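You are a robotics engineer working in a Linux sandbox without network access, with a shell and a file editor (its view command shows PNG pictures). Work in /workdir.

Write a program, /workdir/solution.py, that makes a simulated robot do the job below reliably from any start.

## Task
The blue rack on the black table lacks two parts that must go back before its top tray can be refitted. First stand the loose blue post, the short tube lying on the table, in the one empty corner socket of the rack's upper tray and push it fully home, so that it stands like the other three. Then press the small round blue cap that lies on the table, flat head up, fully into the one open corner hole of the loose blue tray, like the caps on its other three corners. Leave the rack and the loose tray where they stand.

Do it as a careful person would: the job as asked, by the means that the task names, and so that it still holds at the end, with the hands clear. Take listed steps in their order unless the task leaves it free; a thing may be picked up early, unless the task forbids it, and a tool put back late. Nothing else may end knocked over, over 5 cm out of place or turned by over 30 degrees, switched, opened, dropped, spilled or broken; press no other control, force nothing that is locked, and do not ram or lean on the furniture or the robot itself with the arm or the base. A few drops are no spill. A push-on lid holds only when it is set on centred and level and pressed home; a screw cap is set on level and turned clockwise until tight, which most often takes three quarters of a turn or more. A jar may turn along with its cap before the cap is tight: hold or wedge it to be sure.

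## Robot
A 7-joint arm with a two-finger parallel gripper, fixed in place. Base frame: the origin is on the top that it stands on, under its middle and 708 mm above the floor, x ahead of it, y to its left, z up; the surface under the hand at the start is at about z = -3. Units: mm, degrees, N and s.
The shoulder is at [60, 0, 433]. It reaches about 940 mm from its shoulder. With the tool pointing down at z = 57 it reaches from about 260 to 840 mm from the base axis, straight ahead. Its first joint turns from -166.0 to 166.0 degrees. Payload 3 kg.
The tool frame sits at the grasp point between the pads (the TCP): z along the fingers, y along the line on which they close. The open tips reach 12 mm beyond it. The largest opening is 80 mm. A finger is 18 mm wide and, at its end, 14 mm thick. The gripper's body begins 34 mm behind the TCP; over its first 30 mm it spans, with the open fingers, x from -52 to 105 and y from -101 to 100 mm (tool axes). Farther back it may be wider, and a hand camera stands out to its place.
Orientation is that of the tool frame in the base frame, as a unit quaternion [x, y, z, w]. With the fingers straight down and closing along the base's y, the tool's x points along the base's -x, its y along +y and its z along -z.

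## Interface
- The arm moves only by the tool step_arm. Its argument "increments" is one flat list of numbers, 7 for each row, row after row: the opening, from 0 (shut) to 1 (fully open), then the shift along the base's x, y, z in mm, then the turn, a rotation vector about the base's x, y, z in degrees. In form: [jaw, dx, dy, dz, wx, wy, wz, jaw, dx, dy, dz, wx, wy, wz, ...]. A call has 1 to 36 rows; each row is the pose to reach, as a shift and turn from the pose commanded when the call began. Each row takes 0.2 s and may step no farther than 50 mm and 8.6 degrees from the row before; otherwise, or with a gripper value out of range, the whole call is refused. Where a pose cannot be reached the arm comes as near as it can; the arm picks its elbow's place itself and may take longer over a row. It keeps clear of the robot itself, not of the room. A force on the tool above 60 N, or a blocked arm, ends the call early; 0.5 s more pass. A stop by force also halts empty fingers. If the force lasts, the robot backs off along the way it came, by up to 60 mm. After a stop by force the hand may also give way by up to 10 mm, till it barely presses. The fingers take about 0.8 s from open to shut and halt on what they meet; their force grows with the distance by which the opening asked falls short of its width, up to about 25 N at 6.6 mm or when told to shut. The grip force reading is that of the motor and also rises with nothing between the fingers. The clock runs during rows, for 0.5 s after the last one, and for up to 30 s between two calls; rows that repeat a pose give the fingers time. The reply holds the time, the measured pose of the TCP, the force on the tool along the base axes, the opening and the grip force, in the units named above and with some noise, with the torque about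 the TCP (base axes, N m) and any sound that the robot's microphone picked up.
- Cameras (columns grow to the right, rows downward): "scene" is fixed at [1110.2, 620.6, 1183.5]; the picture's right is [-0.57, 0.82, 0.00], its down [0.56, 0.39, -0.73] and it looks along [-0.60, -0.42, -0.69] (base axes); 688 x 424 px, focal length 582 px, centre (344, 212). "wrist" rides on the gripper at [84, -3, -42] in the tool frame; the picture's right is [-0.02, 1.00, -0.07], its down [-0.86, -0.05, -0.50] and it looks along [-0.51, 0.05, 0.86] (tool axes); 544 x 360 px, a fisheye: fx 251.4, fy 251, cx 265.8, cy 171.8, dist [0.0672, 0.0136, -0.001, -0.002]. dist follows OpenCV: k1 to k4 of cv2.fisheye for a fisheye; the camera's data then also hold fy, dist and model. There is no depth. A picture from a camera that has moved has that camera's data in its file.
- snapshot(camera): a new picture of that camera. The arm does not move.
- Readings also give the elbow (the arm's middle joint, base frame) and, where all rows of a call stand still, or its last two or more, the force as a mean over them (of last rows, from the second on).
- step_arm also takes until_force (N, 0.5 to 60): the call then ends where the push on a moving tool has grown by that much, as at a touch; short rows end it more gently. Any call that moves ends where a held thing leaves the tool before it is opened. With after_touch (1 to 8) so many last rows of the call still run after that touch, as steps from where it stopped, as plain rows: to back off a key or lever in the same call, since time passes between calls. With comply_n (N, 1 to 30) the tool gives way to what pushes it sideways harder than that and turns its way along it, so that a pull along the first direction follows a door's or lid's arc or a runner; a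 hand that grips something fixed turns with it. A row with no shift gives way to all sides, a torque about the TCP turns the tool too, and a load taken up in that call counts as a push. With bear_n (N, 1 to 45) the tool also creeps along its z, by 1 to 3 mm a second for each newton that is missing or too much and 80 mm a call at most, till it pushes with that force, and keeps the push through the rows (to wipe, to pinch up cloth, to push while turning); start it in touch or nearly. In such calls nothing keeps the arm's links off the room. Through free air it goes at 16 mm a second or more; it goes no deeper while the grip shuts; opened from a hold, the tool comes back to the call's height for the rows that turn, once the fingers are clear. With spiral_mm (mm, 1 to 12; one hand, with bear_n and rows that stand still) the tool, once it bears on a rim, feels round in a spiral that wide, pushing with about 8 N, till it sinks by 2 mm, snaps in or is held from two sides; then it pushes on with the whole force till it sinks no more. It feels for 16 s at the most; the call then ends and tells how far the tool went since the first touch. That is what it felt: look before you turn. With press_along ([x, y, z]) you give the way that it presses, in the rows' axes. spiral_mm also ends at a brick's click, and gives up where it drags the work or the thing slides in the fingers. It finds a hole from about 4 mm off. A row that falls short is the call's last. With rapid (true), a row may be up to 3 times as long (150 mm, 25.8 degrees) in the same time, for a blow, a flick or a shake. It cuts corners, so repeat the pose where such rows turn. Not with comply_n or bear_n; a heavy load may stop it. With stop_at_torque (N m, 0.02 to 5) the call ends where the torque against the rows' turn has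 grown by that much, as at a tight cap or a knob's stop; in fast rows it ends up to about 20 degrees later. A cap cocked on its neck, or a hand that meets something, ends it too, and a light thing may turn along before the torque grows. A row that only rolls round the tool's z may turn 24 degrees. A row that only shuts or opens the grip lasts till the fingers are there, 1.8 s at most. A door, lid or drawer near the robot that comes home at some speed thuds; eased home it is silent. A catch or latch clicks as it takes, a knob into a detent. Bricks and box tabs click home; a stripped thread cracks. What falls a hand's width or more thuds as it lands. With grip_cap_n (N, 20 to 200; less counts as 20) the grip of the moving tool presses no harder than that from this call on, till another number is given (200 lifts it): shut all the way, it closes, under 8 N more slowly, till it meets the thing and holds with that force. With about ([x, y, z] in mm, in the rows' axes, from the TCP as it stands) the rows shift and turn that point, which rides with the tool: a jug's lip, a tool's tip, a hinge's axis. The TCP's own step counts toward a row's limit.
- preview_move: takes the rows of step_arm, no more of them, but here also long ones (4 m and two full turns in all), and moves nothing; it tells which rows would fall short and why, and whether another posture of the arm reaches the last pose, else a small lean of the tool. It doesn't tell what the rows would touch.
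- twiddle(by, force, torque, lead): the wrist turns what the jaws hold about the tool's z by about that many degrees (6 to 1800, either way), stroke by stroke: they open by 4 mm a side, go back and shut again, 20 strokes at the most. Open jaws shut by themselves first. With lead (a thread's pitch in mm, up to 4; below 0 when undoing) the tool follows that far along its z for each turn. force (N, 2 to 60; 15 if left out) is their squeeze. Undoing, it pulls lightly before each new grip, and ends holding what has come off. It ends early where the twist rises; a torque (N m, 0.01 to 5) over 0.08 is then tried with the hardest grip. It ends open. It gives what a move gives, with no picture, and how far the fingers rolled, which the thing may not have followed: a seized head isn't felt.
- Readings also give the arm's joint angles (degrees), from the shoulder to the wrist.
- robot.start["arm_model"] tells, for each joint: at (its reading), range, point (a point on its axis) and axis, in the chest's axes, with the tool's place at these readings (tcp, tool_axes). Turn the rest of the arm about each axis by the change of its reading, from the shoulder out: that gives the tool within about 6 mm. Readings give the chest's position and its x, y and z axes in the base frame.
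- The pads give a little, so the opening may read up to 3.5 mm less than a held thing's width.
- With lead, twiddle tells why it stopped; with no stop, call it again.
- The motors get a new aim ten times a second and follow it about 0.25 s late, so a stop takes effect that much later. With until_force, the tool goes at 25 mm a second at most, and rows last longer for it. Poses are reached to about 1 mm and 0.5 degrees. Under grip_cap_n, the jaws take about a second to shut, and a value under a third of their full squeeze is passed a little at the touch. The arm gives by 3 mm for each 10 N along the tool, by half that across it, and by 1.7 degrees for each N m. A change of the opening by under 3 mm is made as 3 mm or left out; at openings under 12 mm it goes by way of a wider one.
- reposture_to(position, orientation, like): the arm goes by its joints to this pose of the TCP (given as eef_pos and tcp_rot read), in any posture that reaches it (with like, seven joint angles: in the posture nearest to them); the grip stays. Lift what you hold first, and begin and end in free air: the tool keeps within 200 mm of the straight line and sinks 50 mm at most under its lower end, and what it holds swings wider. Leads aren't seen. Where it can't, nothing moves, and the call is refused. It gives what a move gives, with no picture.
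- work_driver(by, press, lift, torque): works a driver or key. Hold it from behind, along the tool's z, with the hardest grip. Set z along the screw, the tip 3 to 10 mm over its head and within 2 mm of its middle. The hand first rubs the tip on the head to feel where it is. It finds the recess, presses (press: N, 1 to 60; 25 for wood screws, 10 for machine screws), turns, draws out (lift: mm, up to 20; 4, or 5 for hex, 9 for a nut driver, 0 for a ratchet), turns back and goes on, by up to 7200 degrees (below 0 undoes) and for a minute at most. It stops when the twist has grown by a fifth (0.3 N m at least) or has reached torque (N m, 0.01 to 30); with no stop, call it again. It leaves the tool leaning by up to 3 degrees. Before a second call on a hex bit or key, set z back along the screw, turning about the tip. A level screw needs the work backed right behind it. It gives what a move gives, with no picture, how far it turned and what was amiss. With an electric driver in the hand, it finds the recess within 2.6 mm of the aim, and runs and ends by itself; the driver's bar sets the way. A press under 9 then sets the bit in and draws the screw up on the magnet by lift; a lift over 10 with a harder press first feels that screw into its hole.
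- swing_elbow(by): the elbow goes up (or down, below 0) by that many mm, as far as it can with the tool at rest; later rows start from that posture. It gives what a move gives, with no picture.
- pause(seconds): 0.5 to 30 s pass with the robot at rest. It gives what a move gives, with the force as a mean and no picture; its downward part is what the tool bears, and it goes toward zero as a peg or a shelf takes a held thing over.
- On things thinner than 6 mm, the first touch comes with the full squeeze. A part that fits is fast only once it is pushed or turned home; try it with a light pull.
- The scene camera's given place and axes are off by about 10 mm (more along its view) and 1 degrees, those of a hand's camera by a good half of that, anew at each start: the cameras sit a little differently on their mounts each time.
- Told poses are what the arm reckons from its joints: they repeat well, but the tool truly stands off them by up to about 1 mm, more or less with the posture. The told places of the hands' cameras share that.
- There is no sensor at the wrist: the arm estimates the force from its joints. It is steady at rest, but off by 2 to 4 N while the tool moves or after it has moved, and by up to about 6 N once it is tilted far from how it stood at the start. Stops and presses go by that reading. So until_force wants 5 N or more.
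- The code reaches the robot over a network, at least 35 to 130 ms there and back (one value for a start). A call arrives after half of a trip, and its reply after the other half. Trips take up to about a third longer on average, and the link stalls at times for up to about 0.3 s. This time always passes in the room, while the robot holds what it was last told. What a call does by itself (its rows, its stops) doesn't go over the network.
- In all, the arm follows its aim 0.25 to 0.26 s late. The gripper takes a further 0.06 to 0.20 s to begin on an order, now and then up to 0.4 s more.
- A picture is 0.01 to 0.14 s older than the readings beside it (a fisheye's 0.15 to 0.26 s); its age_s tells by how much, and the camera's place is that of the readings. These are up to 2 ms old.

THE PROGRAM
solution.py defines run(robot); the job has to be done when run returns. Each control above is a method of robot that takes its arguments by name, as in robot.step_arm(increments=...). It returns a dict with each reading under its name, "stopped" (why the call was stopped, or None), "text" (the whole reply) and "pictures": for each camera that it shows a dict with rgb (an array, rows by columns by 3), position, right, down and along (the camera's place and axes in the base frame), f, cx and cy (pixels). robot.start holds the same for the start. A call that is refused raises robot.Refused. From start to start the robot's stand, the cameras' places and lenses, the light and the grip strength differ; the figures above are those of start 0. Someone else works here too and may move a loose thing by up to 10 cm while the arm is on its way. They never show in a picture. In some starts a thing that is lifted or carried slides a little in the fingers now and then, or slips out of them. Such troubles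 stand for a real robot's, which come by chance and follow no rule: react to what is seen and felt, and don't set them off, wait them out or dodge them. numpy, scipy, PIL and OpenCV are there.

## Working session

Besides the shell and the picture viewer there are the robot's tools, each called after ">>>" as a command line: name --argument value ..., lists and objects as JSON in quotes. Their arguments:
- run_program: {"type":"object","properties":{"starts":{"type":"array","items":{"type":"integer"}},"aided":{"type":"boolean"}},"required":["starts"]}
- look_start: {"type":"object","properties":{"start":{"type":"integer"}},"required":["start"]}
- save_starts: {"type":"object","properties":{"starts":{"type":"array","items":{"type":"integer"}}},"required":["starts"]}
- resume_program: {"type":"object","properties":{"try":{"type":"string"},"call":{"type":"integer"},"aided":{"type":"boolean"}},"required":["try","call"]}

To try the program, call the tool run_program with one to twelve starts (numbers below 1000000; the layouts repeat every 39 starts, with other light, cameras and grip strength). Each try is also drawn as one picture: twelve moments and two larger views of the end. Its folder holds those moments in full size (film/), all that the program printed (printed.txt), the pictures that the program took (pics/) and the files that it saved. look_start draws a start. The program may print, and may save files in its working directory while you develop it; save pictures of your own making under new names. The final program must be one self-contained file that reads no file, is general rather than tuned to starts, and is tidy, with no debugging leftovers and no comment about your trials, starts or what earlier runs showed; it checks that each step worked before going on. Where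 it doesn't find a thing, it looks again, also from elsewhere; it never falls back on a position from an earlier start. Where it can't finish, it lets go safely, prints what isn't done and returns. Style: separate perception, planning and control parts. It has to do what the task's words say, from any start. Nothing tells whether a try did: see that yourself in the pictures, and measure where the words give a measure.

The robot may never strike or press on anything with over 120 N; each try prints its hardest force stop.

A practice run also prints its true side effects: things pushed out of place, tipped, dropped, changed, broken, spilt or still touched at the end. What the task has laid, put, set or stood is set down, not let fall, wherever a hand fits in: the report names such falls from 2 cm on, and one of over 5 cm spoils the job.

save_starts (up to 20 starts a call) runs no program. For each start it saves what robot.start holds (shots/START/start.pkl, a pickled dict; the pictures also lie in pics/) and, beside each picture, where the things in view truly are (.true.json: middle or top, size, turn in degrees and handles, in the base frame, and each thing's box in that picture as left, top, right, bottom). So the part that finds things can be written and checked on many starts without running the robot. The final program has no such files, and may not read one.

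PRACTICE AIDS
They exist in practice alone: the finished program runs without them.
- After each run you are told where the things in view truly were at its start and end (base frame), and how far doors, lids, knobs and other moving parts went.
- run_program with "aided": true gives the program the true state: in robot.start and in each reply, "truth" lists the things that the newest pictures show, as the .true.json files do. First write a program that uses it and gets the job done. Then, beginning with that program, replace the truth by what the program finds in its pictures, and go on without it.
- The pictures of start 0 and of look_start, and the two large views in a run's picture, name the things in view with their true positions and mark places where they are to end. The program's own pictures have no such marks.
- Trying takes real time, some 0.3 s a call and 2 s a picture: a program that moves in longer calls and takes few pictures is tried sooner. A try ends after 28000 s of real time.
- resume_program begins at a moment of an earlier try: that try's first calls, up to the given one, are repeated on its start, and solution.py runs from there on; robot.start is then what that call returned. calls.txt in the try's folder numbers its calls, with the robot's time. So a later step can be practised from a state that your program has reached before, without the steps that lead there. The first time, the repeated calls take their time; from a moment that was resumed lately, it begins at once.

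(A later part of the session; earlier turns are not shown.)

>>> run_program --starts '[136,137,138,139,140,141,142,143,144,145,146,147]'

```text
start 136: the program ran to its end; ended at 158 s after 101 calls; force stops 0; side effects: none; picture: runs/034_start136/film.png
truly, at the start (base frame, mm): blue middle tray middle [519.0, -264.0, 197.0], turned -148.0 degrees; blue top tray middle [281.0, 316.0, 29.0], turned -139.0 degrees; blue post middle [514.0, -443.0, 281.0], turned -148.0 degrees; black middle tray middle [340.0, -435.0, 307.0], turned -136.0 degrees; long black post middle [499.0, -487.0, 483.0], turned -136.0 degrees; long black post middle [292.0, -276.0, 483.0], turned -136.0 degrees; blue post middle [356.0, -188.0, 281.0], turned -148.0 degrees; blue post middle [681.0, -340.0, 281.0], turned -148.0 degrees; short black post middle [499.0, -487.0, 166.0], turned -136.0 degrees; short black post middle [292.0, -276.0, 166.0], turned -136.0 degrees; long black post middle [389.0, -595.0, 483.0], turned -136.0 degrees; long black post middle [182.0, -384.0, 483.0], turned -136.0 degrees; blue post middle [514.0, -443.0, 113.0], turned -148.0 degrees; blue post middle [356.0, -188.0, 113.0], turned -148.0 degrees; short black post middle [389.0, -595.0, 166.0], turned -136.0 degrees; short black post middle [182.0, -384.0, 166.0], turned -136.0 degrees
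truly, at the end (base frame, mm): blue middle tray middle [519.0, -264.0, 197.0], turned -148.0 degrees; blue top tray middle [281.0, 316.0, 29.0], turned -139.0 degrees; blue corner cap middle [304.0, 139.0, 61.0], turned 135.0 degrees; blue corner cap middle [453.0, 267.0, 61.0], turned -139.0 degrees; blue post middle [524.0, -84.0, 281.0], turned 32.0 degrees; blue post middle [357.0, -187.0, 281.0], turned -148.0 degrees; blue post middle [524.0, -84.0, 113.0], turned -148.0 degrees; blue corner cap middle [108.0, 366.0, 61.0], turned -139.0 degrees; blue post middle [357.0, -187.0, 113.0], turned -148.0 degrees; blue corner cap middle [257.0, 494.0, 61.0], turned -139.0 degrees; short black post middle [292.0, -276.0, 166.0], turned -136.0 degrees
The post and the cap are home.

start 137: the program ran to its end; ended at 151 s after 96 calls; force stops 0; side effects: none; picture: runs/034_start137/film.png
truly, at the start (base frame, mm): blue middle tray middle [552.0, -137.0, 201.0], turned -139.0 degrees; blue top tray middle [224.0, 397.0, 33.0], turned -130.0 degrees; long black post middle [568.0, -361.0, 487.0], turned -126.0 degrees; long black post middle [330.0, -185.0, 487.0], turned -126.0 degrees; blue post middle [576.0, -315.0, 285.0], turned -139.0 degrees; black middle tray middle [403.0, -335.0, 311.0], turned -126.0 degrees; black top tray middle [403.0, -335.0, 663.0], turned -126.0 degrees; long black post middle [477.0, -485.0, 487.0], turned -126.0 degrees; black corner cap middle [568.0, -361.0, 691.0], turned -126.0 degrees; blue post middle [380.0, -88.0, 285.0], turned -139.0 degrees; long black post middle [239.0, -310.0, 487.0], turned -126.0 degrees; blue post middle [724.0, -186.0, 285.0], turned -139.0 degrees; short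 black post middle [568.0, -361.0, 170.0], turned -126.0 degrees; short black post middle [330.0, -185.0, 170.0], turned -126.0 degrees; blue post middle [576.0, -315.0, 117.0], turned -139.0 degrees; short black post middle [477.0, -485.0, 170.0], turned -126.0 degrees
truly, at the end (base frame, mm): blue middle tray middle [552.0, -137.0, 201.0], turned -139.0 degrees; blue top tray middle [224.0, 396.0, 33.0], turned -130.0 degrees; blue corner cap middle [276.0, 225.0, 65.0], turned 120.0 degrees; blue corner cap middle [402.0, 375.0, 65.0], turned -130.0 degrees; blue post middle [528.0, 41.0, 285.0], turned -57.0 degrees; blue post middle [528.0, 41.0, 117.0], turned -139.0 degrees; blue corner cap middle [46.0, 418.0, 65.0], turned -130.0 degrees; blue post middle [380.0, -87.0, 285.0], turned -139.0 degrees; blue post middle [380.0, -88.0, 117.0], turned -139.0 degrees; blue corner cap middle [173.0, 568.0, 65.0], turned -130.0 degrees; short black post middle [330.0, -185.0, 170.0], turned -126.0 degrees
The post and the cap are home.

start 138: the program ran to its end; ended at 160 s after 96 calls; force stops 0; side effects: none; picture: runs/034_start138/film.png
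truly, at the start (base frame, mm): blue middle tray middle [547.0, -290.0, 194.0], turned -148.0 degrees; blue top tray middle [309.0, 290.0, 26.0], turned -139.0 degrees; blue corner cap middle [482.0, 241.0, 59.0], turned -139.0 degrees; blue post middle [552.0, -111.0, 110.0], turned -148.0 degrees; blue post middle [385.0, -214.0, 278.0], turned -148.0 degrees; blue corner cap middle [499.0, 71.0, -3.0], turned -139.0 degrees; blue post middle [387.0, 17.0, 1.0], turned -139.0 degrees
truly, at the end (base frame, mm): blue middle tray middle [548.0, -290.0, 194.0], turned -148.0 degrees; blue top tray middle [309.0, 290.0, 26.0], turned -139.0 degrees; blue corner cap middle [333.0, 112.0, 58.0], turned 150.0 degrees; blue corner cap middle [481.0, 240.0, 59.0], turned -139.0 degrees; blue post middle [553.0, -110.0, 278.0], turned 45.0 degrees; blue post middle [386.0, -213.0, 278.0], turned -148.0 degrees; blue post middle [553.0, -111.0, 110.0], turned -148.0 degrees; blue corner cap middle [137.0, 339.0, 59.0], turned -139.0 degrees; blue post middle [386.0, -213.0, 110.0], turned -148.0 degrees; blue corner cap middle [285.0, 467.0, 59.0], turned -139.0 degrees; short black post middle [320.0, -302.0, 163.0], turned -135.0 degrees
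The post and the cap are home.

start 139: the program ran to its end; ended at 157 s after 98 calls; force stops 0; side effects: none; picture: runs/034_start139/film.png
truly, at the start (base frame, mm): blue middle tray middle [575.0, -127.0, 194.0], turned -141.0 degrees; blue top tray middle [267.0, 419.0, 26.0], turned -132.0 degrees; blue corner cap middle [89.0, 447.0, 58.0], turned -132.0 degrees; blue corner cap middle [221.0, 592.0, 58.0], turned -132.0 degrees; blue corner cap middle [444.0, 392.0, 58.0], turned -132.0 degrees; rubber mallet middle [-38.0, 583.0, 20.0], turned -10.0 degrees; lid middle [-92.0, 358.0, 48.0], turned -134.0 degrees
truly, at the end (base frame, mm): blue middle tray middle [575.0, -127.0, 194.0], turned -141.0 degrees; blue top tray middle [266.0, 419.0, 26.0], turned -132.0 degrees; blue corner cap middle [312.0, 246.0, 58.0], turned 10.0 degrees; blue corner cap middle [443.0, 391.0, 58.0], turned -132.0 degrees; blue post middle [557.0, 52.0, 278.0], turned -55.0 degrees; blue post middle [404.0, -71.0, 278.0], turned -141.0 degrees; blue post middle [557.0, 52.0, 110.0], turned -141.0 degrees; blue corner cap middle [89.0, 447.0, 58.0], turned -132.0 degrees; blue post middle [404.0, -71.0, 110.0], turned -141.0 degrees; blue corner cap middle [221.0, 592.0, 58.0], turned -132.0 degrees; short black post middle [351.0, -167.0, 163.0], turned -128.0 degrees
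The post and the cap are home.

start 140: the program ran to its end; ended at 152 s after 96 calls; force stops 0; side effects: none; picture: runs/034_start140/film.png
truly, at the start (base frame, mm): blue middle tray middle [500.0, -185.0, 197.0], turned -147.0 degrees; blue top tray middle [250.0, 390.0, 29.0], turned -138.0 degrees; blue post middle [336.0, -112.0, 281.0], turned -147.0 degrees; blue post middle [500.0, -5.0, 113.0], turned -147.0 degrees; blue post middle [336.0, -112.0, 113.0], turned -147.0 degrees; long black post middle [273.0, -201.0, 483.0], turned -134.0 degrees; blue corner cap middle [444.0, 175.0, -1.0], turned -138.0 degrees; blue post middle [333.0, 119.0, 4.0], turned -138.0 degrees; blue post middle [664.0, -257.0, 281.0], turned -147.0 degrees; blue corner cap middle [423.0, 345.0, 61.0], turned -138.0 degrees; short black post middle [273.0, -201.0, 166.0], turned -134.0 degrees
truly, at the end (base frame, mm): blue middle tray middle [500.0, -185.0, 197.0], turned -147.0 degrees; blue top tray middle [250.0, 390.0, 29.0], turned -138.0 degrees; blue corner cap middle [278.0, 213.0, 61.0], turned 172.0 degrees; blue corner cap middle [423.0, 344.0, 61.0], turned -138.0 degrees; blue post middle [500.0, -5.0, 281.0], turned -62.0 degrees; blue post middle [336.0, -112.0, 281.0], turned -147.0 degrees; blue post middle [500.0, -5.0, 113.0], turned -147.0 degrees; blue corner cap middle [77.0, 435.0, 61.0], turned -138.0 degrees; blue post middle [336.0, -112.0, 113.0], turned -147.0 degrees; blue corner cap middle [222.0, 567.0, 61.0], turned -138.0 degrees; short black post middle [273.0, -201.0, 166.0], turned -134.0 degrees
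The post and the cap are home.

start 141: the program ran to its end; ended at 147 s after 93 calls; force stops 0; side effects: none; picture: runs/034_start141/film.png
truly, at the start (base frame, mm): blue middle tray middle [474.0, -176.0, 195.0], turned -141.0 degrees; blue top tray middle [167.0, 371.0, 27.0], turned -132.0 degrees; blue corner cap middle [344.0, 343.0, 60.0], turned -132.0 degrees; blue corner cap middle [383.0, 176.0, -2.0], turned -132.0 degrees; blue corner cap middle [122.0, 544.0, 60.0], turned -132.0 degrees
truly, at the end (base frame, mm): blue middle tray middle [475.0, -176.0, 195.0], turned -141.0 degrees; blue top tray middle [167.0, 371.0, 27.0], turned -132.0 degrees; blue corner cap middle [213.0, 197.0, 59.0], turned 100.0 degrees; blue corner cap middle [344.0, 343.0, 60.0], turned -132.0 degrees; blue post middle [457.0, 3.0, 279.0], turned 35.0 degrees; blue post middle [304.0, -120.0, 279.0], turned -141.0 degrees; blue post middle [457.0, 3.0, 111.0], turned -141.0 degrees; blue corner cap middle [-10.0, 398.0, 60.0], turned -132.0 degrees; blue post middle [304.0, -120.0, 111.0], turned -141.0 degrees; blue corner cap middle [122.0, 544.0, 60.0], turned -132.0 degrees; short black post middle [251.0, -216.0, 164.0], turned -128.0 degrees
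The post and the cap are home.

start 142: the program ran to its end; ended at 162 s after 98 calls; force stops 0; side effects: none; picture: runs/034_start142/film.png
truly, at the start (base frame, mm): blue middle tray middle [572.0, -141.0, 194.0], turned -142.0 degrees; blue top tray middle [276.0, 412.0, 26.0], turned -133.0 degrees; blue post middle [403.0, -82.0, 278.0], turned -142.0 degrees; long black post middle [347.0, -176.0, 480.0], turned -130.0 degrees; blue post middle [558.0, 38.0, 110.0], turned -142.0 degrees; blue post middle [403.0, -82.0, 110.0], turned -142.0 degrees; short black post middle [347.0, -176.0, 163.0], turned -130.0 degrees; blue post middle [741.0, -199.0, 278.0], turned -142.0 degrees; long black post middle [249.0, -294.0, 480.0], turned -130.0 degrees
truly, at the end (base frame, mm): blue middle tray middle [573.0, -140.0, 194.0], turned -143.0 degrees; blue top tray middle [276.0, 411.0, 26.0], turned -133.0 degrees; blue corner cap middle [318.0, 237.0, 58.0], turned 6.0 degrees; blue corner cap middle [452.0, 380.0, 58.0], turned -133.0 degrees; blue post middle [560.0, 39.0, 278.0], turned -48.0 degrees; blue post middle [404.0, -80.0, 278.0], turned -143.0 degrees; blue post middle [559.0, 39.0, 110.0], turned -143.0 degrees; blue corner cap middle [99.0, 442.0, 58.0], turned -133.0 degrees; blue post middle [404.0, -80.0, 110.0], turned -143.0 degrees; blue corner cap middle [233.0, 585.0, 58.0], turned -133.0 degrees; short black post middle [348.0, -176.0, 163.0], turned -130.0 degrees
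The post and the cap are home.

start 143: the program ran to its end; ended at 164 s after 98 calls; force stops 0; side effects: none; picture: runs/034_start143/film.png
truly, at the start (base frame, mm): blue middle tray middle [522.0, -245.0, 198.0], turned -151.0 degrees; blue top tray middle [313.0, 346.0, 30.0], turned -142.0 degrees; blue post middle [364.0, -161.0, 282.0], turned -151.0 degrees; long black post middle [294.0, -246.0, 484.0], turned -138.0 degrees; black middle tray middle [335.0, -407.0, 308.0], turned -138.0 degrees; short black post middle [294.0, -246.0, 167.0], turned -138.0 degrees; long black post middle [179.0, -348.0, 484.0], turned -138.0 degrees; blue post middle [508.0, -424.0, 282.0], turned -151.0 degrees; blue post middle [364.0, -161.0, 114.0], turned -151.0 degrees; long black post middle [491.0, -467.0, 484.0], turned -138.0 degrees; short black post middle [179.0, -348.0, 167.0], turned -138.0 degrees; short black post middle [491.0, -467.0, 167.0], turned -138.0 degrees; blue post middle [680.0, -329.0, 282.0], turned -151.0 degrees; blue post middle [535.0, -66.0, 114.0], turned -151.0 degrees; blue post middle [508.0, -424.0, 114.0], turned -151.0 degrees; blue bottom tray middle [522.0, -245.0, 30.0], turned -151.0 degrees
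truly, at the end (base frame, mm): blue middle tray middle [522.0, -245.0, 198.0], turned -151.0 degrees; blue top tray middle [313.0, 346.0, 30.0], turned -142.0 degrees; blue corner cap middle [328.0, 167.0, 63.0], turned 176.0 degrees; blue corner cap middle [483.0, 288.0, 63.0], turned -142.0 degrees; blue post middle [537.0, -66.0, 282.0], turned 34.0 degrees; blue post middle [365.0, -160.0, 282.0], turned -151.0 degrees; blue post middle [537.0, -66.0, 114.0], turned -151.0 degrees; blue corner cap middle [144.0, 404.0, 63.0], turned -142.0 degrees; blue post middle [365.0, -160.0, 114.0], turned -151.0 degrees; blue corner cap middle [298.0, 524.0, 63.0], turned -142.0 degrees; short black post middle [294.0, -246.0, 167.0], turned -138.0 degrees
The post and the cap are home.

start 144: the program ran to its end; ended at 153 s after 94 calls; force stops 0; side effects: none; picture: runs/034_start144/film.png
truly, at the start (base frame, mm): blue middle tray middle [522.0, -155.0, 200.0], turned -143.0 degrees; blue top tray middle [233.0, 401.0, 32.0], turned -134.0 degrees; blue post middle [353.0, -94.0, 284.0], turned -143.0 degrees; long black post middle [297.0, -188.0, 486.0], turned -130.0 degrees; blue post middle [510.0, 23.0, 116.0], turned -143.0 degrees; blue post middle [353.0, -94.0, 116.0], turned -143.0 degrees; short black post middle [297.0, -188.0, 169.0], turned -130.0 degrees; black middle tray middle [359.0, -342.0, 310.0], turned -130.0 degrees; blue post middle [690.0, -217.0, 284.0], turned -143.0 degrees; blue post middle [533.0, -334.0, 284.0], turned -143.0 degrees; long black post middle [197.0, -305.0, 486.0], turned -130.0 degrees; long black post middle [522.0, -379.0, 486.0], turned -130.0 degrees; blue bottom tray middle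 [522.0, -155.0, 32.0], turned -143.0 degrees
truly, at the end (base frame, mm): blue middle tray middle [522.0, -155.0, 200.0], turned -143.0 degrees; blue top tray middle [233.0, 401.0, 32.0], turned -134.0 degrees; blue corner cap middle [273.0, 226.0, 65.0], turned 176.0 degrees; blue corner cap middle [409.0, 367.0, 65.0], turned -134.0 degrees; blue post middle [511.0, 24.0, 284.0], turned -53.0 degrees; blue post middle [354.0, -94.0, 284.0], turned -143.0 degrees; blue post middle [511.0, 24.0, 116.0], turned -143.0 degrees; blue corner cap middle [57.0, 435.0, 65.0], turned -134.0 degrees; blue post middle [354.0, -94.0, 116.0], turned -143.0 degrees; blue corner cap middle [194.0, 575.0, 65.0], turned -134.0 degrees; short black post middle [297.0, -188.0, 169.0], turned -130.0 degrees; lid middle [-117.0, 345.0, 55.0], turned -146.0 degrees
The post and the cap are home.

start 145: the program ran to its end; ended at 157 s after 98 calls; force stops 0; side effects: none; picture: runs/034_start145/film.png
truly, at the start (base frame, mm): blue middle tray middle [216.0, -541.0, 194.0], turned 171.0 degrees; blue top tray middle [418.0, 52.0, 26.0], turned 180.0 degrees; long black post middle [37.0, -401.0, 480.0], turned -177.0 degrees; black middle tray middle [-31.0, -553.0, 304.0], turned -177.0 degrees; blue post middle [144.0, -377.0, 278.0], turned 171.0 degrees; blue post middle [95.0, -673.0, 278.0], turned 171.0 degrees; long black post middle [55.0, -696.0, 480.0], turned -177.0 degrees; long black post middle [-117.0, -410.0, 480.0], turned -177.0 degrees; short black post middle [37.0, -401.0, 163.0], turned -177.0 degrees; blue post middle [288.0, -705.0, 278.0], turned 171.0 degrees; short black post middle [55.0, -696.0, 163.0], turned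 -177.0 degrees; blue post middle [144.0, -377.0, 110.0], turned 171.0 degrees; short black post middle [-117.0, -410.0, 163.0], turned -177.0 degrees; short black post middle [-99.0, -705.0, 163.0], turned -177.0 degrees; blue bottom tray middle [216.0, -541.0, 26.0], turned 171.0 degrees; blue post middle [337.0, -409.0, 110.0], turned 171.0 degrees
truly, at the end (base frame, mm): blue middle tray middle [216.0, -541.0, 194.0], turned 171.0 degrees; blue top tray middle [418.0, 52.0, 26.0], turned 180.0 degrees; blue corner cap middle [320.0, -97.0, 58.0], turned 64.0 degrees; blue corner cap middle [516.0, -98.0, 58.0], turned 180.0 degrees; blue post middle [338.0, -409.0, 278.0], turned -2.0 degrees; blue post middle [144.0, -377.0, 278.0], turned 171.0 degrees; blue post middle [337.0, -409.0, 110.0], turned 171.0 degrees; blue corner cap middle [321.0, 203.0, 58.0], turned 180.0 degrees; blue post middle [144.0, -377.0, 110.0], turned 171.0 degrees; blue corner cap middle [517.0, 202.0, 58.0], turned 180.0 degrees; short black post middle [37.0, -401.0, 163.0], turned -177.0 degrees; rubber mallet middle [299.0, 383.0, 19.0], turned -90.0 degrees; lid middle [136.0, 270.0, 46.0], turned 178.0 degrees
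The post and the cap are home.

start 146: the program ran to its end; ended at 148 s after 94 calls; force stops 0; side effects: none; picture: runs/034_start146/film.png
truly, at the start (base frame, mm): blue middle tray middle [510.0, -57.0, 200.0], turned -138.0 degrees; blue top tray middle [172.0, 471.0, 32.0], turned -129.0 degrees; blue post middle [337.0, -12.0, 284.0], turned -138.0 degrees; long black post middle [289.0, -110.0, 485.0], turned -125.0 degrees; blue post middle [482.0, 120.0, 116.0], turned -138.0 degrees; blue post middle [683.0, -103.0, 284.0], turned -138.0 degrees; blue post middle [337.0, -12.0, 116.0], turned -138.0 degrees; long black post middle [531.0, -280.0, 485.0], turned -125.0 degrees; blue post middle [538.0, -234.0, 284.0], turned -138.0 degrees; short black post middle [289.0, -110.0, 168.0], turned -125.0 degrees; black middle tray middle [366.0, -258.0, 310.0], turned -125.0 degrees; black top tray middle [366.0, -258.0, 662.0], turned -125.0 degrees; long black post middle [200.0, -236.0, 485.0], turned -125.0 degrees
truly, at the end (base frame, mm): blue middle tray middle [510.0, -57.0, 200.0], turned -138.0 degrees; blue top tray middle [172.0, 470.0, 32.0], turned -129.0 degrees; blue corner cap middle [227.0, 300.0, 64.0], turned 46.0 degrees; blue corner cap middle [350.0, 452.0, 64.0], turned -129.0 degrees; blue post middle [482.0, 120.0, 283.0], turned -52.0 degrees; blue post middle [337.0, -11.0, 284.0], turned -138.0 degrees; blue post middle [482.0, 120.0, 116.0], turned -138.0 degrees; blue corner cap middle [-6.0, 488.0, 64.0], turned -129.0 degrees; blue post middle [337.0, -11.0, 116.0], turned -138.0 degrees; blue corner cap middle [117.0, 641.0, 64.0], turned -129.0 degrees; short black post middle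 [289.0, -110.0, 168.0], turned -125.0 degrees; lid middle [-175.0, 379.0, 54.0], turned -131.0 degrees
The post and the cap are home.

start 147: the program ran to its end; ended at 158 s after 95 calls; force stops 0; side effects: none; picture: runs/034_start147/film.png
truly, at the start (base frame, mm): blue middle tray middle [518.0, -197.0, 198.0], turned -150.0 degrees; blue top tray middle [296.0, 389.0, 30.0], turned -141.0 degrees; blue post middle [358.0, -117.0, 282.0], turned -150.0 degrees; blue post middle [527.0, -18.0, 114.0], turned -150.0 degrees; long black post middle [291.0, -203.0, 484.0], turned -137.0 degrees; blue post middle [358.0, -117.0, 114.0], turned -150.0 degrees; short black post middle [291.0, -203.0, 167.0], turned -137.0 degrees; blue post middle [679.0, -277.0, 282.0], turned -150.0 degrees; blue post middle [366.0, 114.0, 5.0], turned -141.0 degrees; blue corner cap middle [480.0, 165.0, 0.0], turned -141.0 degrees; blue bottom tray middle [518.0, -197.0, 30.0], turned -150.0 degrees; blue post middle [509.0, -376.0, 282.0], turned -150.0 degrees; black middle tray middle [336.0, -364.0, 308.0], turned -137.0 degrees; blue corner cap middle [467.0, 335.0, 62.0], turned -141.0 degrees; blue post middle [679.0, -277.0, 114.0], turned -150.0 degrees
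truly, at the end (base frame, mm): blue middle tray middle [519.0, -197.0, 198.0], turned -150.0 degrees; blue top tray middle [296.0, 389.0, 30.0], turned -141.0 degrees; blue corner cap middle [315.0, 211.0, 62.0], turned 135.0 degrees; blue corner cap middle [467.0, 335.0, 62.0], turned -141.0 degrees; blue post middle [529.0, -18.0, 282.0], turned -59.0 degrees; blue post middle [359.0, -116.0, 282.0], turned -150.0 degrees; blue post middle [529.0, -18.0, 114.0], turned -150.0 degrees; blue corner cap middle [125.0, 443.0, 62.0], turned -141.0 degrees; blue corner cap middle [277.0, 567.0, 62.0], turned -141.0 degrees; short black post middle [291.0, -203.0, 167.0], turned -137.0 degrees
The post and the cap are home.
```

View /workdir/runs/034_start143/film.png

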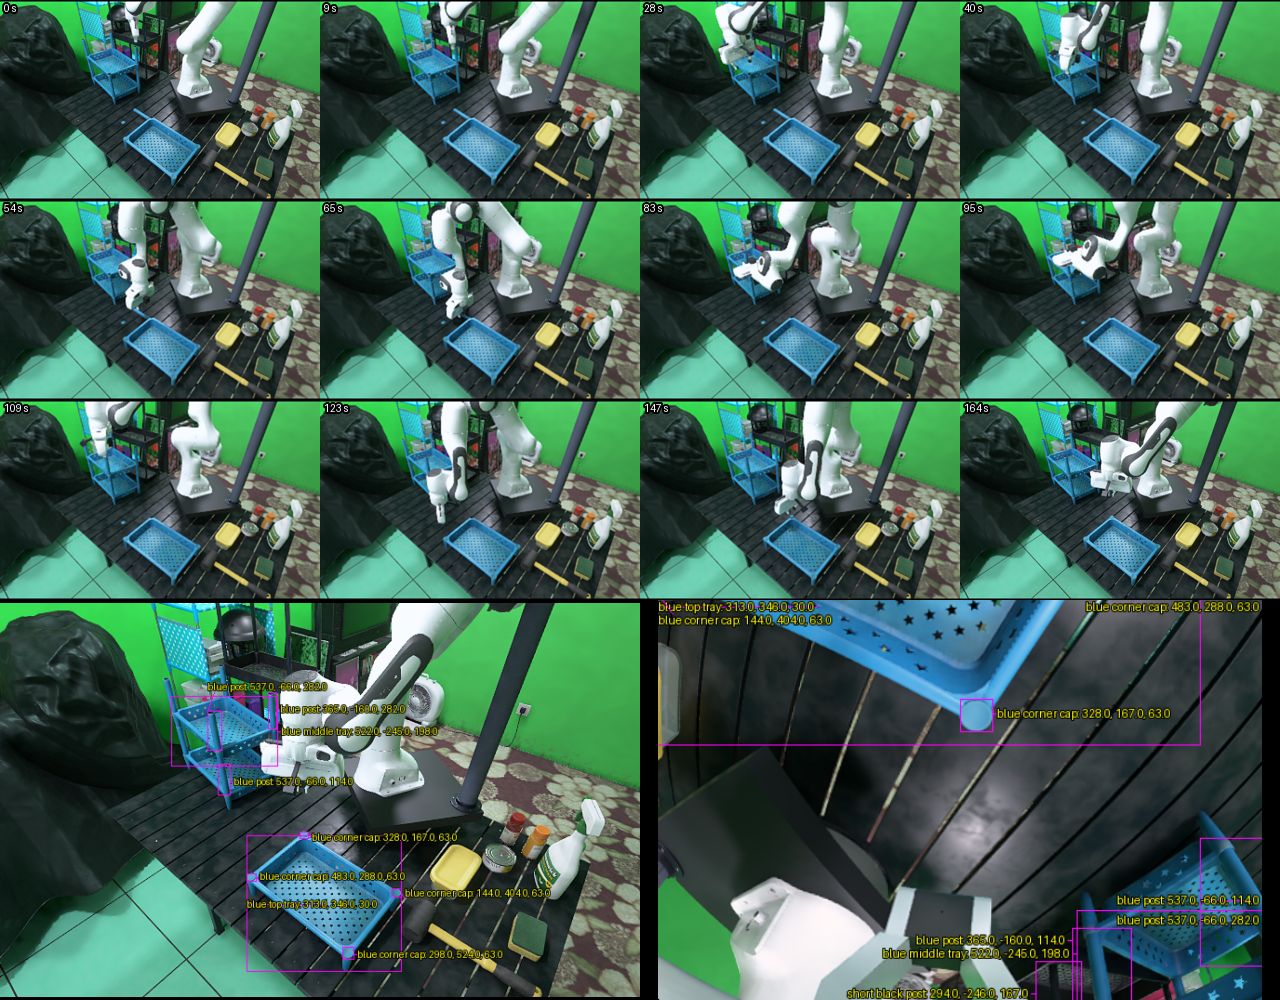

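>>> run_program --starts '[148,149,150,151,152,153,154,155,156,3001,77777,424242]'

```text
start 148: the program ran to its end; ended at 152 s after 94 calls; force stops 0; side effects: none; picture: runs/035_start148/film.png
truly, at the start (base frame, mm): blue middle tray middle [518.0, -134.0, 201.0], turned -142.0 degrees; blue top tray middle [218.0, 416.0, 33.0], turned -133.0 degrees; long black post middle [294.0, -171.0, 487.0], turned -129.0 degrees; long black post middle [524.0, -358.0, 487.0], turned -129.0 degrees; blue post middle [349.0, -76.0, 285.0], turned -142.0 degrees; blue post middle [534.0, -312.0, 285.0], turned -142.0 degrees; black middle tray middle [361.0, -324.0, 311.0], turned -129.0 degrees; blue post middle [688.0, -191.0, 285.0], turned -142.0 degrees; long black post middle [197.0, -290.0, 487.0], turned -129.0 degrees; long black post middle [427.0, -477.0, 487.0], turned -129.0 degrees; short black post middle [294.0, -171.0, 170.0], turned -129.0 degrees; short black post middle [524.0, -358.0, 170.0], turned -129.0 degrees; blue post middle [349.0, -76.0, 117.0], turned -142.0 degrees; blue post middle [534.0, -312.0, 117.0], turned -142.0 degrees; blue post middle [503.0, 45.0, 117.0], turned -142.0 degrees; blue post middle [688.0, -191.0, 117.0], turned -142.0 degrees
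truly, at the end (base frame, mm): blue middle tray middle [518.0, -134.0, 201.0], turned -142.0 degrees; blue top tray middle [218.0, 415.0, 33.0], turned -133.0 degrees; blue corner cap middle [262.0, 241.0, 65.0], turned 120.0 degrees; blue corner cap middle [395.0, 385.0, 65.0], turned -133.0 degrees; blue post middle [503.0, 45.0, 284.0], turned -52.0 degrees; blue post middle [503.0, 45.0, 117.0], turned -142.0 degrees; blue corner cap middle [41.0, 445.0, 65.0], turned -133.0 degrees; blue post middle [349.0, -76.0, 285.0], turned -142.0 degrees; blue post middle [349.0, -76.0, 117.0], turned -142.0 degrees; blue corner cap middle [174.0, 589.0, 65.0], turned -133.0 degrees; short black post middle [294.0, -171.0, 170.0], turned -129.0 degrees; lid middle [-130.0, 350.0, 54.0], turned -102.0 degrees; parts box middle [-130.0, 350.0, 26.0], turned -102.0 degrees; rubber mallet middle [-109.0, 567.0, 25.0], turned -52.0 degrees
The post and the cap are home.

start 149: the program ran to its end; ended at 160 s after 101 calls; force stops 0; side effects: none; picture: runs/035_start149/film.png
truly, at the start (base frame, mm): blue middle tray middle [531.0, -167.0, 199.0], turned -141.0 degrees; blue top tray middle [218.0, 376.0, 31.0], turned -131.0 degrees; blue corner cap middle [395.0, 351.0, 63.0], turned -131.0 degrees; blue corner cap middle [171.0, 549.0, 63.0], turned -131.0 degrees
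truly, at the end (base frame, mm): blue middle tray middle [532.0, -166.0, 199.0], turned -141.0 degrees; blue top tray middle [218.0, 376.0, 31.0], turned -132.0 degrees; blue corner cap middle [265.0, 203.0, 63.0], turned 40.0 degrees; blue corner cap middle [395.0, 350.0, 63.0], turned -132.0 degrees; blue post middle [513.0, 12.0, 283.0], turned 29.0 degrees; blue post middle [361.0, -112.0, 283.0], turned -141.0 degrees; blue post middle [513.0, 12.0, 115.0], turned -141.0 degrees; blue corner cap middle [41.0, 402.0, 63.0], turned -132.0 degrees; blue post middle [361.0, -112.0, 115.0], turned -141.0 degrees; blue corner cap middle [171.0, 549.0, 63.0], turned -132.0 degrees; short black post middle [308.0, -209.0, 168.0], turned -128.0 degrees
The post and the cap are home.

start 150: the program ran to its end; ended at 155 s after 96 calls; force stops 0; side effects: none; picture: runs/035_start150/film.png
truly, at the start (base frame, mm): blue middle tray middle [514.0, -188.0, 196.0], turned -142.0 degrees; blue top tray middle [215.0, 363.0, 28.0], turned -133.0 degrees; blue post middle [344.0, -130.0, 280.0], turned -142.0 degrees; long black post middle [290.0, -225.0, 482.0], turned -129.0 degrees; blue post middle [499.0, -10.0, 112.0], turned -142.0 degrees; blue post middle [344.0, -130.0, 112.0], turned -142.0 degrees; short black post middle [290.0, -225.0, 165.0], turned -129.0 degrees; blue post middle [683.0, -246.0, 280.0], turned -142.0 degrees; blue post middle [529.0, -367.0, 280.0], turned -142.0 degrees; black middle tray middle [355.0, -378.0, 306.0], turned -129.0 degrees; long black post middle [518.0, -412.0, 482.0], turned -129.0 degrees; blue bottom tray middle [514.0, -188.0, 28.0], turned -142.0 degrees; long black post middle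 [192.0, -344.0, 482.0], turned -129.0 degrees; blue post middle [529.0, -367.0, 112.0], turned -142.0 degrees; short black post middle [518.0, -412.0, 165.0], turned -129.0 degrees; black top tray middle [355.0, -378.0, 658.0], turned -129.0 degrees
truly, at the end (base frame, mm): blue middle tray middle [514.0, -188.0, 196.0], turned -142.0 degrees; blue top tray middle [215.0, 362.0, 28.0], turned -133.0 degrees; blue corner cap middle [258.0, 189.0, 60.0], turned 98.0 degrees; blue corner cap middle [392.0, 332.0, 61.0], turned -133.0 degrees; blue post middle [500.0, -10.0, 280.0], turned 39.0 degrees; blue post middle [345.0, -130.0, 280.0], turned -142.0 degrees; blue post middle [500.0, -10.0, 112.0], turned -142.0 degrees; blue corner cap middle [38.0, 393.0, 61.0], turned -133.0 degrees; blue post middle [345.0, -130.0, 112.0], turned -142.0 degrees; blue corner cap middle [172.0, 536.0, 61.0], turned -133.0 degrees; short black post middle [290.0, -225.0, 165.0], turned -129.0 degrees
The post and the cap are home.

start 151: the program ran to its end; ended at 152 s after 95 calls; force stops 0; side effects: none; picture: runs/035_start151/film.png
truly, at the start (base frame, mm): blue middle tray middle [514.0, -239.0, 201.0], turned -146.0 degrees; blue top tray middle [257.0, 333.0, 33.0], turned -137.0 degrees; blue post middle [349.0, -168.0, 285.0], turned -146.0 degrees; blue post middle [512.0, -60.0, 117.0], turned -146.0 degrees; blue post middle [678.0, -310.0, 285.0], turned -146.0 degrees; long black post middle [287.0, -258.0, 487.0], turned -134.0 degrees; blue post middle [349.0, -168.0, 117.0], turned -146.0 degrees; blue post middle [515.0, -418.0, 285.0], turned -146.0 degrees; short black post middle [287.0, -258.0, 170.0], turned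 -134.0 degrees; blue post middle [678.0, -310.0, 117.0], turned -146.0 degrees; long black post middle [501.0, -463.0, 487.0], turned -134.0 degrees; blue bottom tray middle [514.0, -239.0, 33.0], turned -146.0 degrees; black middle tray middle [341.0, -416.0, 311.0], turned -134.0 degrees; black corner cap middle [287.0, -258.0, 691.0], turned -134.0 degrees; blue corner cap middle [454.0, 120.0, 3.0], turned -137.0 degrees; blue post middle [515.0, -418.0, 117.0], turned -146.0 degrees
truly, at the end (base frame, mm): blue middle tray middle [514.0, -239.0, 201.0], turned -147.0 degrees; blue top tray middle [257.0, 333.0, 33.0], turned -137.0 degrees; blue corner cap middle [287.0, 156.0, 65.0], turned 173.0 degrees; blue corner cap middle [431.0, 289.0, 65.0], turned -137.0 degrees; blue post middle [513.0, -60.0, 285.0], turned 23.0 degrees; blue post middle [350.0, -168.0, 285.0], turned -147.0 degrees; blue post middle [513.0, -60.0, 117.0], turned -147.0 degrees; blue corner cap middle [83.0, 377.0, 65.0], turned -137.0 degrees; blue post middle [350.0, -168.0, 117.0], turned -147.0 degrees; blue corner cap middle [228.0, 510.0, 65.0], turned -137.0 degrees; short black post middle [287.0, -258.0, 170.0], turned -134.0 degrees
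The post and the cap are home.

start 152: the program ran to its end; ended at 151 s after 94 calls; force stops 0; side effects: none; picture: runs/035_start152/film.png
truly, at the start (base frame, mm): blue middle tray middle [499.0, -138.0, 194.0], turned -141.0 degrees; blue top tray middle [190.0, 407.0, 26.0], turned -132.0 degrees; blue post middle [481.0, 40.0, 110.0], turned -141.0 degrees; blue post middle [328.0, -84.0, 278.0], turned -141.0 degrees; blue corner cap middle [367.0, 380.0, 58.0], turned -132.0 degrees; blue corner cap middle [406.0, 213.0, -4.0], turned -132.0 degrees; blue post middle [301.0, 146.0, 1.0], turned -132.0 degrees; blue post middle [328.0, -84.0, 110.0], turned -141.0 degrees; long black post middle [275.0, -179.0, 480.0], turned -128.0 degrees
truly, at the end (base frame, mm): blue middle tray middle [500.0, -138.0, 194.0], turned -141.0 degrees; blue top tray middle [190.0, 406.0, 26.0], turned -132.0 degrees; blue corner cap middle [236.0, 233.0, 58.0], turned 121.0 degrees; blue corner cap middle [367.0, 379.0, 58.0], turned -132.0 degrees; blue post middle [482.0, 40.0, 110.0], turned -141.0 degrees; blue post middle [482.0, 40.0, 278.0], turned 39.0 degrees; blue post middle [329.0, -83.0, 110.0], turned -141.0 degrees; blue post middle [329.0, -83.0, 278.0], turned -141.0 degrees; blue corner cap middle [144.0, 579.0, 58.0], turned -132.0 degrees; short black post middle [275.0, -179.0, 163.0], turned -128.0 degrees; rubber mallet middle [-136.0, 538.0, 20.0], turned -42.0 degrees; lid middle [-169.0, 349.0, 48.0], turned -149.0 degrees
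The post and the cap are home.

start 153: the program ran to its end; ended at 164 s after 105 calls; force stops 0; side effects: none; picture: runs/035_start153/film.png
truly, at the start (base frame, mm): blue middle tray middle [539.0, -157.0, 201.0], turned -141.0 degrees; blue top tray middle [226.0, 386.0, 33.0], turned -131.0 degrees; blue post middle [368.0, -104.0, 285.0], turned -141.0 degrees; blue post middle [519.0, 21.0, 117.0], turned -141.0 degrees; blue post middle [710.0, -211.0, 285.0], turned -141.0 degrees; blue post middle [368.0, -104.0, 117.0], turned -141.0 degrees; long black post middle [315.0, -199.0, 487.0], turned -128.0 degrees; short black post middle [315.0, -199.0, 170.0], turned -128.0 degrees; blue post middle [558.0, -335.0, 285.0], turned -141.0 degrees; blue bottom tray middle [539.0, -157.0, 33.0], turned -141.0 degrees; blue post middle [710.0, -211.0, 117.0], turned -141.0 degrees; black middle tray middle [385.0, -351.0, 311.0], turned -128.0 degrees; blue corner cap middle [443.0, 194.0, 3.0], turned -131.0 degrees; blue post middle [339.0, 126.0, 8.0], turned -131.0 degrees; long black post middle [549.0, -381.0, 487.0], turned -128.0 degrees; blue post middle [558.0, -335.0, 117.0], turned -141.0 degrees
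truly, at the end (base frame, mm): blue middle tray middle [539.0, -157.0, 201.0], turned -141.0 degrees; blue top tray middle [226.0, 385.0, 33.0], turned -131.0 degrees; blue corner cap middle [273.0, 213.0, 65.0], turned 121.0 degrees; blue corner cap middle [403.0, 359.0, 65.0], turned -131.0 degrees; blue post middle [519.0, 21.0, 285.0], turned -49.0 degrees; blue post middle [368.0, -103.0, 285.0], turned -141.0 degrees; blue post middle [519.0, 21.0, 117.0], turned -141.0 degrees; blue corner cap middle [48.0, 411.0, 65.0], turned -131.0 degrees; blue post middle [368.0, -104.0, 117.0], turned -141.0 degrees; blue corner cap middle [178.0, 558.0, 65.0], turned -131.0 degrees; short black post middle [315.0, -199.0, 170.0], turned -128.0 degrees
The post and the cap are home.

start 154: the program ran to its end; ended at 163 s after 107 calls; force stops 0; side effects: none; picture: runs/035_start154/film.png
truly, at the start (base frame, mm): blue middle tray middle [501.0, -179.0, 201.0], turned -142.0 degrees; blue top tray middle [199.0, 370.0, 33.0], turned -133.0 degrees; blue post middle [331.0, -122.0, 285.0], turned -142.0 degrees; blue post middle [485.0, -1.0, 117.0], turned -142.0 degrees; long black post middle [277.0, -217.0, 487.0], turned -129.0 degrees; blue post middle [331.0, -122.0, 117.0], turned -142.0 degrees; blue post middle [671.0, -236.0, 285.0], turned -142.0 degrees
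truly, at the end (base frame, mm): blue middle tray middle [502.0, -179.0, 201.0], turned -142.0 degrees; blue top tray middle [199.0, 369.0, 33.0], turned -133.0 degrees; blue corner cap middle [243.0, 195.0, 65.0], turned 80.0 degrees; blue corner cap middle [375.0, 339.0, 66.0], turned -133.0 degrees; blue post middle [486.0, 0.0, 285.0], turned 42.0 degrees; blue post middle [332.0, -121.0, 285.0], turned -142.0 degrees; blue post middle [486.0, 0.0, 117.0], turned -142.0 degrees; blue corner cap middle [22.0, 398.0, 66.0], turned -133.0 degrees; blue post middle [332.0, -121.0, 117.0], turned -142.0 degrees; blue corner cap middle [155.0, 543.0, 66.0], turned -133.0 degrees; short black post middle [277.0, -217.0, 170.0], turned -129.0 degrees; rubber mallet middle [-126.0, 504.0, 27.0], turned -43.0 degrees
The post and the cap are home.

start 155: the program ran to its end; ended at 163 s after 100 calls; force stops 0; side effects: none; picture: runs/035_start155/film.png
truly, at the start (base frame, mm): blue middle tray middle [509.0, -255.0, 194.0], turned -147.0 degrees; blue top tray middle [262.0, 321.0, 26.0], turned -138.0 degrees; blue post middle [346.0, -182.0, 278.0], turned -147.0 degrees; long black post middle [282.0, -271.0, 480.0], turned -135.0 degrees; blue post middle [673.0, -329.0, 278.0], turned -147.0 degrees; blue post middle [511.0, -76.0, 110.0], turned -147.0 degrees; blue post middle [508.0, -435.0, 278.0], turned -147.0 degrees; long black post middle [493.0, -479.0, 480.0], turned -135.0 degrees; blue post middle [346.0, -182.0, 110.0], turned -147.0 degrees; black middle tray middle [334.0, -430.0, 304.0], turned -135.0 degrees; short black post middle [282.0, -271.0, 163.0], turned -135.0 degrees; blue post middle [673.0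, -329.0, 110.0], turned -147.0 degrees; blue bottom tray middle [509.0, -255.0, 26.0], turned -147.0 degrees; long black post middle [174.0, -381.0, 480.0], turned -135.0 degrees
truly, at the end (base frame, mm): blue middle tray middle [510.0, -255.0, 194.0], turned -148.0 degrees; blue top tray middle [262.0, 321.0, 26.0], turned -138.0 degrees; blue corner cap middle [288.0, 144.0, 58.0], turned 130.0 degrees; blue corner cap middle [435.0, 274.0, 58.0], turned -138.0 degrees; blue post middle [514.0, -76.0, 278.0], turned 32.0 degrees; blue post middle [348.0, -181.0, 278.0], turned -148.0 degrees; blue post middle [513.0, -76.0, 110.0], turned -148.0 degrees; blue corner cap middle [89.0, 368.0, 58.0], turned -138.0 degrees; blue post middle [348.0, -181.0, 110.0], turned -148.0 degrees; blue corner cap middle [235.0, 498.0, 58.0], turned -138.0 degrees; short black post middle [282.0, -271.0, 163.0], turned -135.0 degrees
The post and the cap are home.

start 156: the program ran to its end; ended at 157 s after 96 calls; force stops 0; side effects: none; picture: runs/035_start156/film.png
truly, at the start (base frame, mm): blue middle tray middle [462.0, -224.0, 200.0], turned -150.0 degrees; blue top tray middle [245.0, 364.0, 32.0], turned -141.0 degrees; blue corner cap middle [415.0, 309.0, 64.0], turned -141.0 degrees; blue corner cap middle [227.0, 543.0, 64.0], turned -141.0 degrees; blue corner cap middle [74.0, 420.0, 64.0], turned -141.0 degrees
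truly, at the end (base frame, mm): blue middle tray middle [462.0, -224.0, 200.0], turned -150.0 degrees; blue top tray middle [245.0, 364.0, 32.0], turned -141.0 degrees; blue corner cap middle [262.0, 186.0, 64.0], turned 50.0 degrees; blue corner cap middle [415.0, 308.0, 64.0], turned -141.0 degrees; blue post middle [473.0, -45.0, 284.0], turned 30.0 degrees; blue post middle [303.0, -142.0, 284.0], turned -150.0 degrees; blue post middle [473.0, -45.0, 116.0], turned -150.0 degrees; blue corner cap middle [75.0, 420.0, 64.0], turned -141.0 degrees; blue post middle [303.0, -142.0, 116.0], turned -150.0 degrees; blue corner cap middle [227.0, 542.0, 64.0], turned -141.0 degrees; short black post middle [234.0, -227.0, 169.0], turned -138.0 degrees
The post and the cap are home.

start 3001: the program ran to its end; ended at 185 s after 114 calls; force stops 0; side effects: none; picture: runs/035_start3001/film.png
truly, at the start (base frame, mm): blue middle tray middle [501.0, -179.0, 201.0], turned -142.0 degrees; blue top tray middle [199.0, 370.0, 33.0], turned -133.0 degrees; long black post middle [277.0, -217.0, 487.0], turned -129.0 degrees; blue post middle [331.0, -122.0, 285.0], turned -142.0 degrees; black middle tray middle [344.0, -370.0, 311.0], turned -129.0 degrees; long black post middle [508.0, -403.0, 487.0], turned -129.0 degrees; long black post middle [180.0, -337.0, 487.0], turned -129.0 degrees; blue post middle [518.0, -357.0, 285.0], turned -142.0 degrees; short black post middle [277.0, -217.0, 170.0], turned -129.0 degrees; blue post middle [671.0, -236.0, 285.0], turned -142.0 degrees; blue post middle [331.0, -122.0, 117.0], turned -142.0 degrees; blue post middle [485.0, -1.0, 117.0], turned -142.0 degrees; short black post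 middle [508.0, -403.0, 170.0], turned -129.0 degrees; short black post middle [180.0, -337.0, 170.0], turned -129.0 degrees; blue bottom tray middle [501.0, -179.0, 33.0], turned -142.0 degrees
truly, at the end (base frame, mm): blue middle tray middle [502.0, -179.0, 201.0], turned -142.0 degrees; blue top tray middle [199.0, 370.0, 33.0], turned -132.0 degrees; blue corner cap middle [243.0, 196.0, 65.0], turned 97.0 degrees; blue corner cap middle [375.0, 341.0, 66.0], turned -132.0 degrees; blue post middle [486.0, 0.0, 285.0], turned 50.0 degrees; blue post middle [332.0, -121.0, 285.0], turned -142.0 degrees; blue post middle [486.0, 0.0, 117.0], turned -142.0 degrees; blue corner cap middle [22.0, 399.0, 66.0], turned -132.0 degrees; blue post middle [332.0, -122.0, 117.0], turned -142.0 degrees; blue corner cap middle [154.0, 543.0, 66.0], turned -132.0 degrees; short black post middle [277.0, -217.0, 170.0], turned -129.0 degrees; rubber mallet middle [-126.0, 504.0, 27.0], turned -43.0 degrees
The post and the cap are home.

start 77777: the program ran to its end; ended at 167 s after 109 calls; force stops 0; side effects: none; picture: runs/035_start77777/film.png
truly, at the start (base frame, mm): blue middle tray middle [513.0, -304.0, 196.0], turned -148.0 degrees; blue top tray middle [273.0, 275.0, 28.0], turned -139.0 degrees; blue post middle [350.0, -229.0, 280.0], turned -148.0 degrees; long black post middle [286.0, -317.0, 482.0], turned -135.0 degrees; blue post middle [516.0, -125.0, 112.0], turned -148.0 degrees; blue post middle [350.0, -229.0, 112.0], turned -148.0 degrees; short black post middle [286.0, -317.0, 165.0], turned -135.0 degrees; long black post middle [176.0, -425.0, 482.0], turned -135.0 degrees; black middle tray middle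 [335.0, -477.0, 306.0], turned -135.0 degrees; blue post middle [352.0, 2.0, 3.0], turned -139.0 degrees
truly, at the end (base frame, mm): blue middle tray middle [513.0, -304.0, 196.0], turned -148.0 degrees; blue top tray middle [273.0, 275.0, 28.0], turned -139.0 degrees; blue corner cap middle [298.0, 97.0, 60.0], turned 112.0 degrees; blue corner cap middle [445.0, 226.0, 60.0], turned -139.0 degrees; blue post middle [518.0, -125.0, 280.0], turned 30.0 degrees; blue post middle [351.0, -228.0, 280.0], turned -148.0 degrees; blue post middle [518.0, -125.0, 112.0], turned -148.0 degrees; blue corner cap middle [101.0, 323.0, 60.0], turned -139.0 degrees; blue post middle [351.0, -228.0, 112.0], turned -148.0 degrees; blue corner cap middle [248.0, 452.0, 60.0], turned -139.0 degrees; short black post middle [286.0, -317.0, 165.0], turned -135.0 degrees
The post and the cap are home.

start 424242: the program ran to its end; ended at 151 s after 94 calls; force stops 0; side effects: none; picture: runs/035_start424242/film.png
truly, at the start (base frame, mm): blue middle tray middle [462.0, -224.0, 200.0], turned -150.0 degrees; blue top tray middle [245.0, 364.0, 32.0], turned -141.0 degrees; blue corner cap middle [415.0, 309.0, 64.0], turned -141.0 degrees; blue post middle [302.0, -142.0, 284.0], turned -150.0 degrees; blue post middle [472.0, -45.0, 116.0], turned -150.0 degrees
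truly, at the end (base frame, mm): blue middle tray middle [462.0, -223.0, 200.0], turned -151.0 degrees; blue top tray middle [244.0, 364.0, 32.0], turned -141.0 degrees; blue corner cap middle [261.0, 186.0, 64.0], turned 83.0 degrees; blue corner cap middle [414.0, 308.0, 64.0], turned -141.0 degrees; blue post middle [474.0, -45.0, 284.0], turned 31.0 degrees; blue post middle [303.0, -141.0, 284.0], turned -151.0 degrees; blue post middle [474.0, -45.0, 116.0], turned -151.0 degrees; blue corner cap middle [74.0, 420.0, 64.0], turned -141.0 degrees; blue post middle [303.0, -141.0, 116.0], turned -150.0 degrees; blue corner cap middle [227.0, 543.0, 64.0], turned -141.0 degrees; short black post middle [234.0, -227.0, 169.0], turned -138.0 degrees
The post and the cap are home.
```

```bash
cd /workdir && ls runs/035_start3001 runs/035_start3001/pics | head -50; cut -c1-150 runs/035_start3001/calls.txt | sed -n 1,130p
```

```text
runs/035_start3001:
calls.txt
film
film.png
pics
printed.txt
solution.py

runs/035_start3001/pics:
000_scene.json
000_scene.png
000_wrist.json
000_wrist.png
002_scene.json
002_scene.png
007_wrist.json
007_wrist.png
011_wrist.json
011_wrist.png
014_wrist.json
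014_wrist.png
018_wrist.json
018_wrist.png
021_wrist.json
021_wrist.png
025_wrist.json
025_wrist.png
030_wrist.json
030_wrist.png
033_wrist.json
033_wrist.png
037_wrist.json
037_wrist.png
040_wrist.json
040_wrist.png
046_wrist.json
046_wrist.png
053_wrist.json
053_wrist.png
060_wrist.json
060_wrist.png
064_wrist.json
064_wrist.png
071_wrist.json
071_wrist.png
104_wrist.json
104_wrist.png
110_wrist.json
110_wrist.png
124_wrist.json
1 1.1 s pause
2 1.2 s snapshot
3 9.1 s step_arm
4 10.4 s reposture_to
5 11.6 s pause
6 11.7 s snapshot
7 13.4 s reposture_to
8 14.5 s pause
9 14.7 s snapshot
10 16.1 s reposture_to
11 17.2 s pause
12 17.3 s snapshot
13 19.1 s reposture_to
14 20.2 s pause
15 20.3 s snapshot
16 23.9 s reposture_to
17 25.0 s pause
18 25.1 s snapshot
19 27.1 s reposture_to
20 28.2 s pause
21 28.3 s snapshot
22 30.4 s reposture_to
23 31.8 s reposture_to
24 32.9 s pause
25 33.1 s snapshot
26 35.8 s reposture_to
27 36.9 s pause
28 37.0 s snapshot
29 40.2 s reposture_to
30 41.3 s pause
31 41.4 s snapshot
32 43.6 s reposture_to
33 44.7 s pause
34 44.8 s snapshot
35 47.3 s step_arm
36 51.4 s reposture_to
37 52.5 s pause
38 52.7 s snapshot
39 54.8 s step_arm
40 56.6 s step_arm
41 59.5 s step_arm
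42 61.2 s step_arm
43 62.3 s pause
44 62.4 s snapshot
45 64.6 s step_arm
46 70.2 s reposture_to
47 73.3 s reposture_to
48 74.4 s pause
49 74.5 s snapshot
50 76.5 s step_arm
51 77.6 s pause
52 77.7 s snapshot
53 79.4 s step_arm
54 82.7 s step_arm
55 83.6 s step_arm
56 84.4 s step_arm
57 85.5 s pause
58 85.6 s snapshot
59 87.4 s step_arm
60 88.4 s step_arm
61 89.4 s step_arm
62 92.9 s step_arm
63 93.7 s step_arm
64 94.7 s step_arm
65 95.7 s step_arm
66 99.1 s step_arm
67 99.9 s step_arm
68 100.9 s step_arm
69 101.9 s step_arm
70 102.9 s step_arm
71 109.0 s step_arm
72 110.2 s step_arm
73 111.5 s step_arm
74 113.3 s step_arm
75 114.6 s step_arm
76 119.9 s reposture_to
77 121.6 s reposture_to
78 122.6 s step_arm
79 128.8 s step_arm
80 130.2 s step_arm
81 131.8 s step_arm
82 135.7 s reposture_to
83 136.9 s pause
84 137.1 s snapshot
85 138.6 s step_arm
86 142.6 s reposture_to
87 145.7 s reposture_to
88 146.9 s pause
89 147.0 s snapshot
90 148.4 s step_arm
91 150.2 s step_arm
92 153.5 s step_arm
93 154.6 s step_arm
94 155.8 s step_arm
95 157.0 s step_arm
96 160.3 s reposture_to
97 161.9 s reposture_to
98 163.4 s reposture_to
99 164.5 s pause
100 164.6 s snapshot
101 165.9 s step_arm
102 167.7 s step_arm
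103 169.2 s step_arm
104 170.6 s step_arm
105 171.8 s step_arm
106 173.3 s reposture_to
107 174.3 s step_arm
108 179.7 s step_arm
109 180.9 s step_arm
110 182.2 s reposture_to
111 183.3 s pause
112 183.4 s snapshot
113 185.3 s step_arm
```

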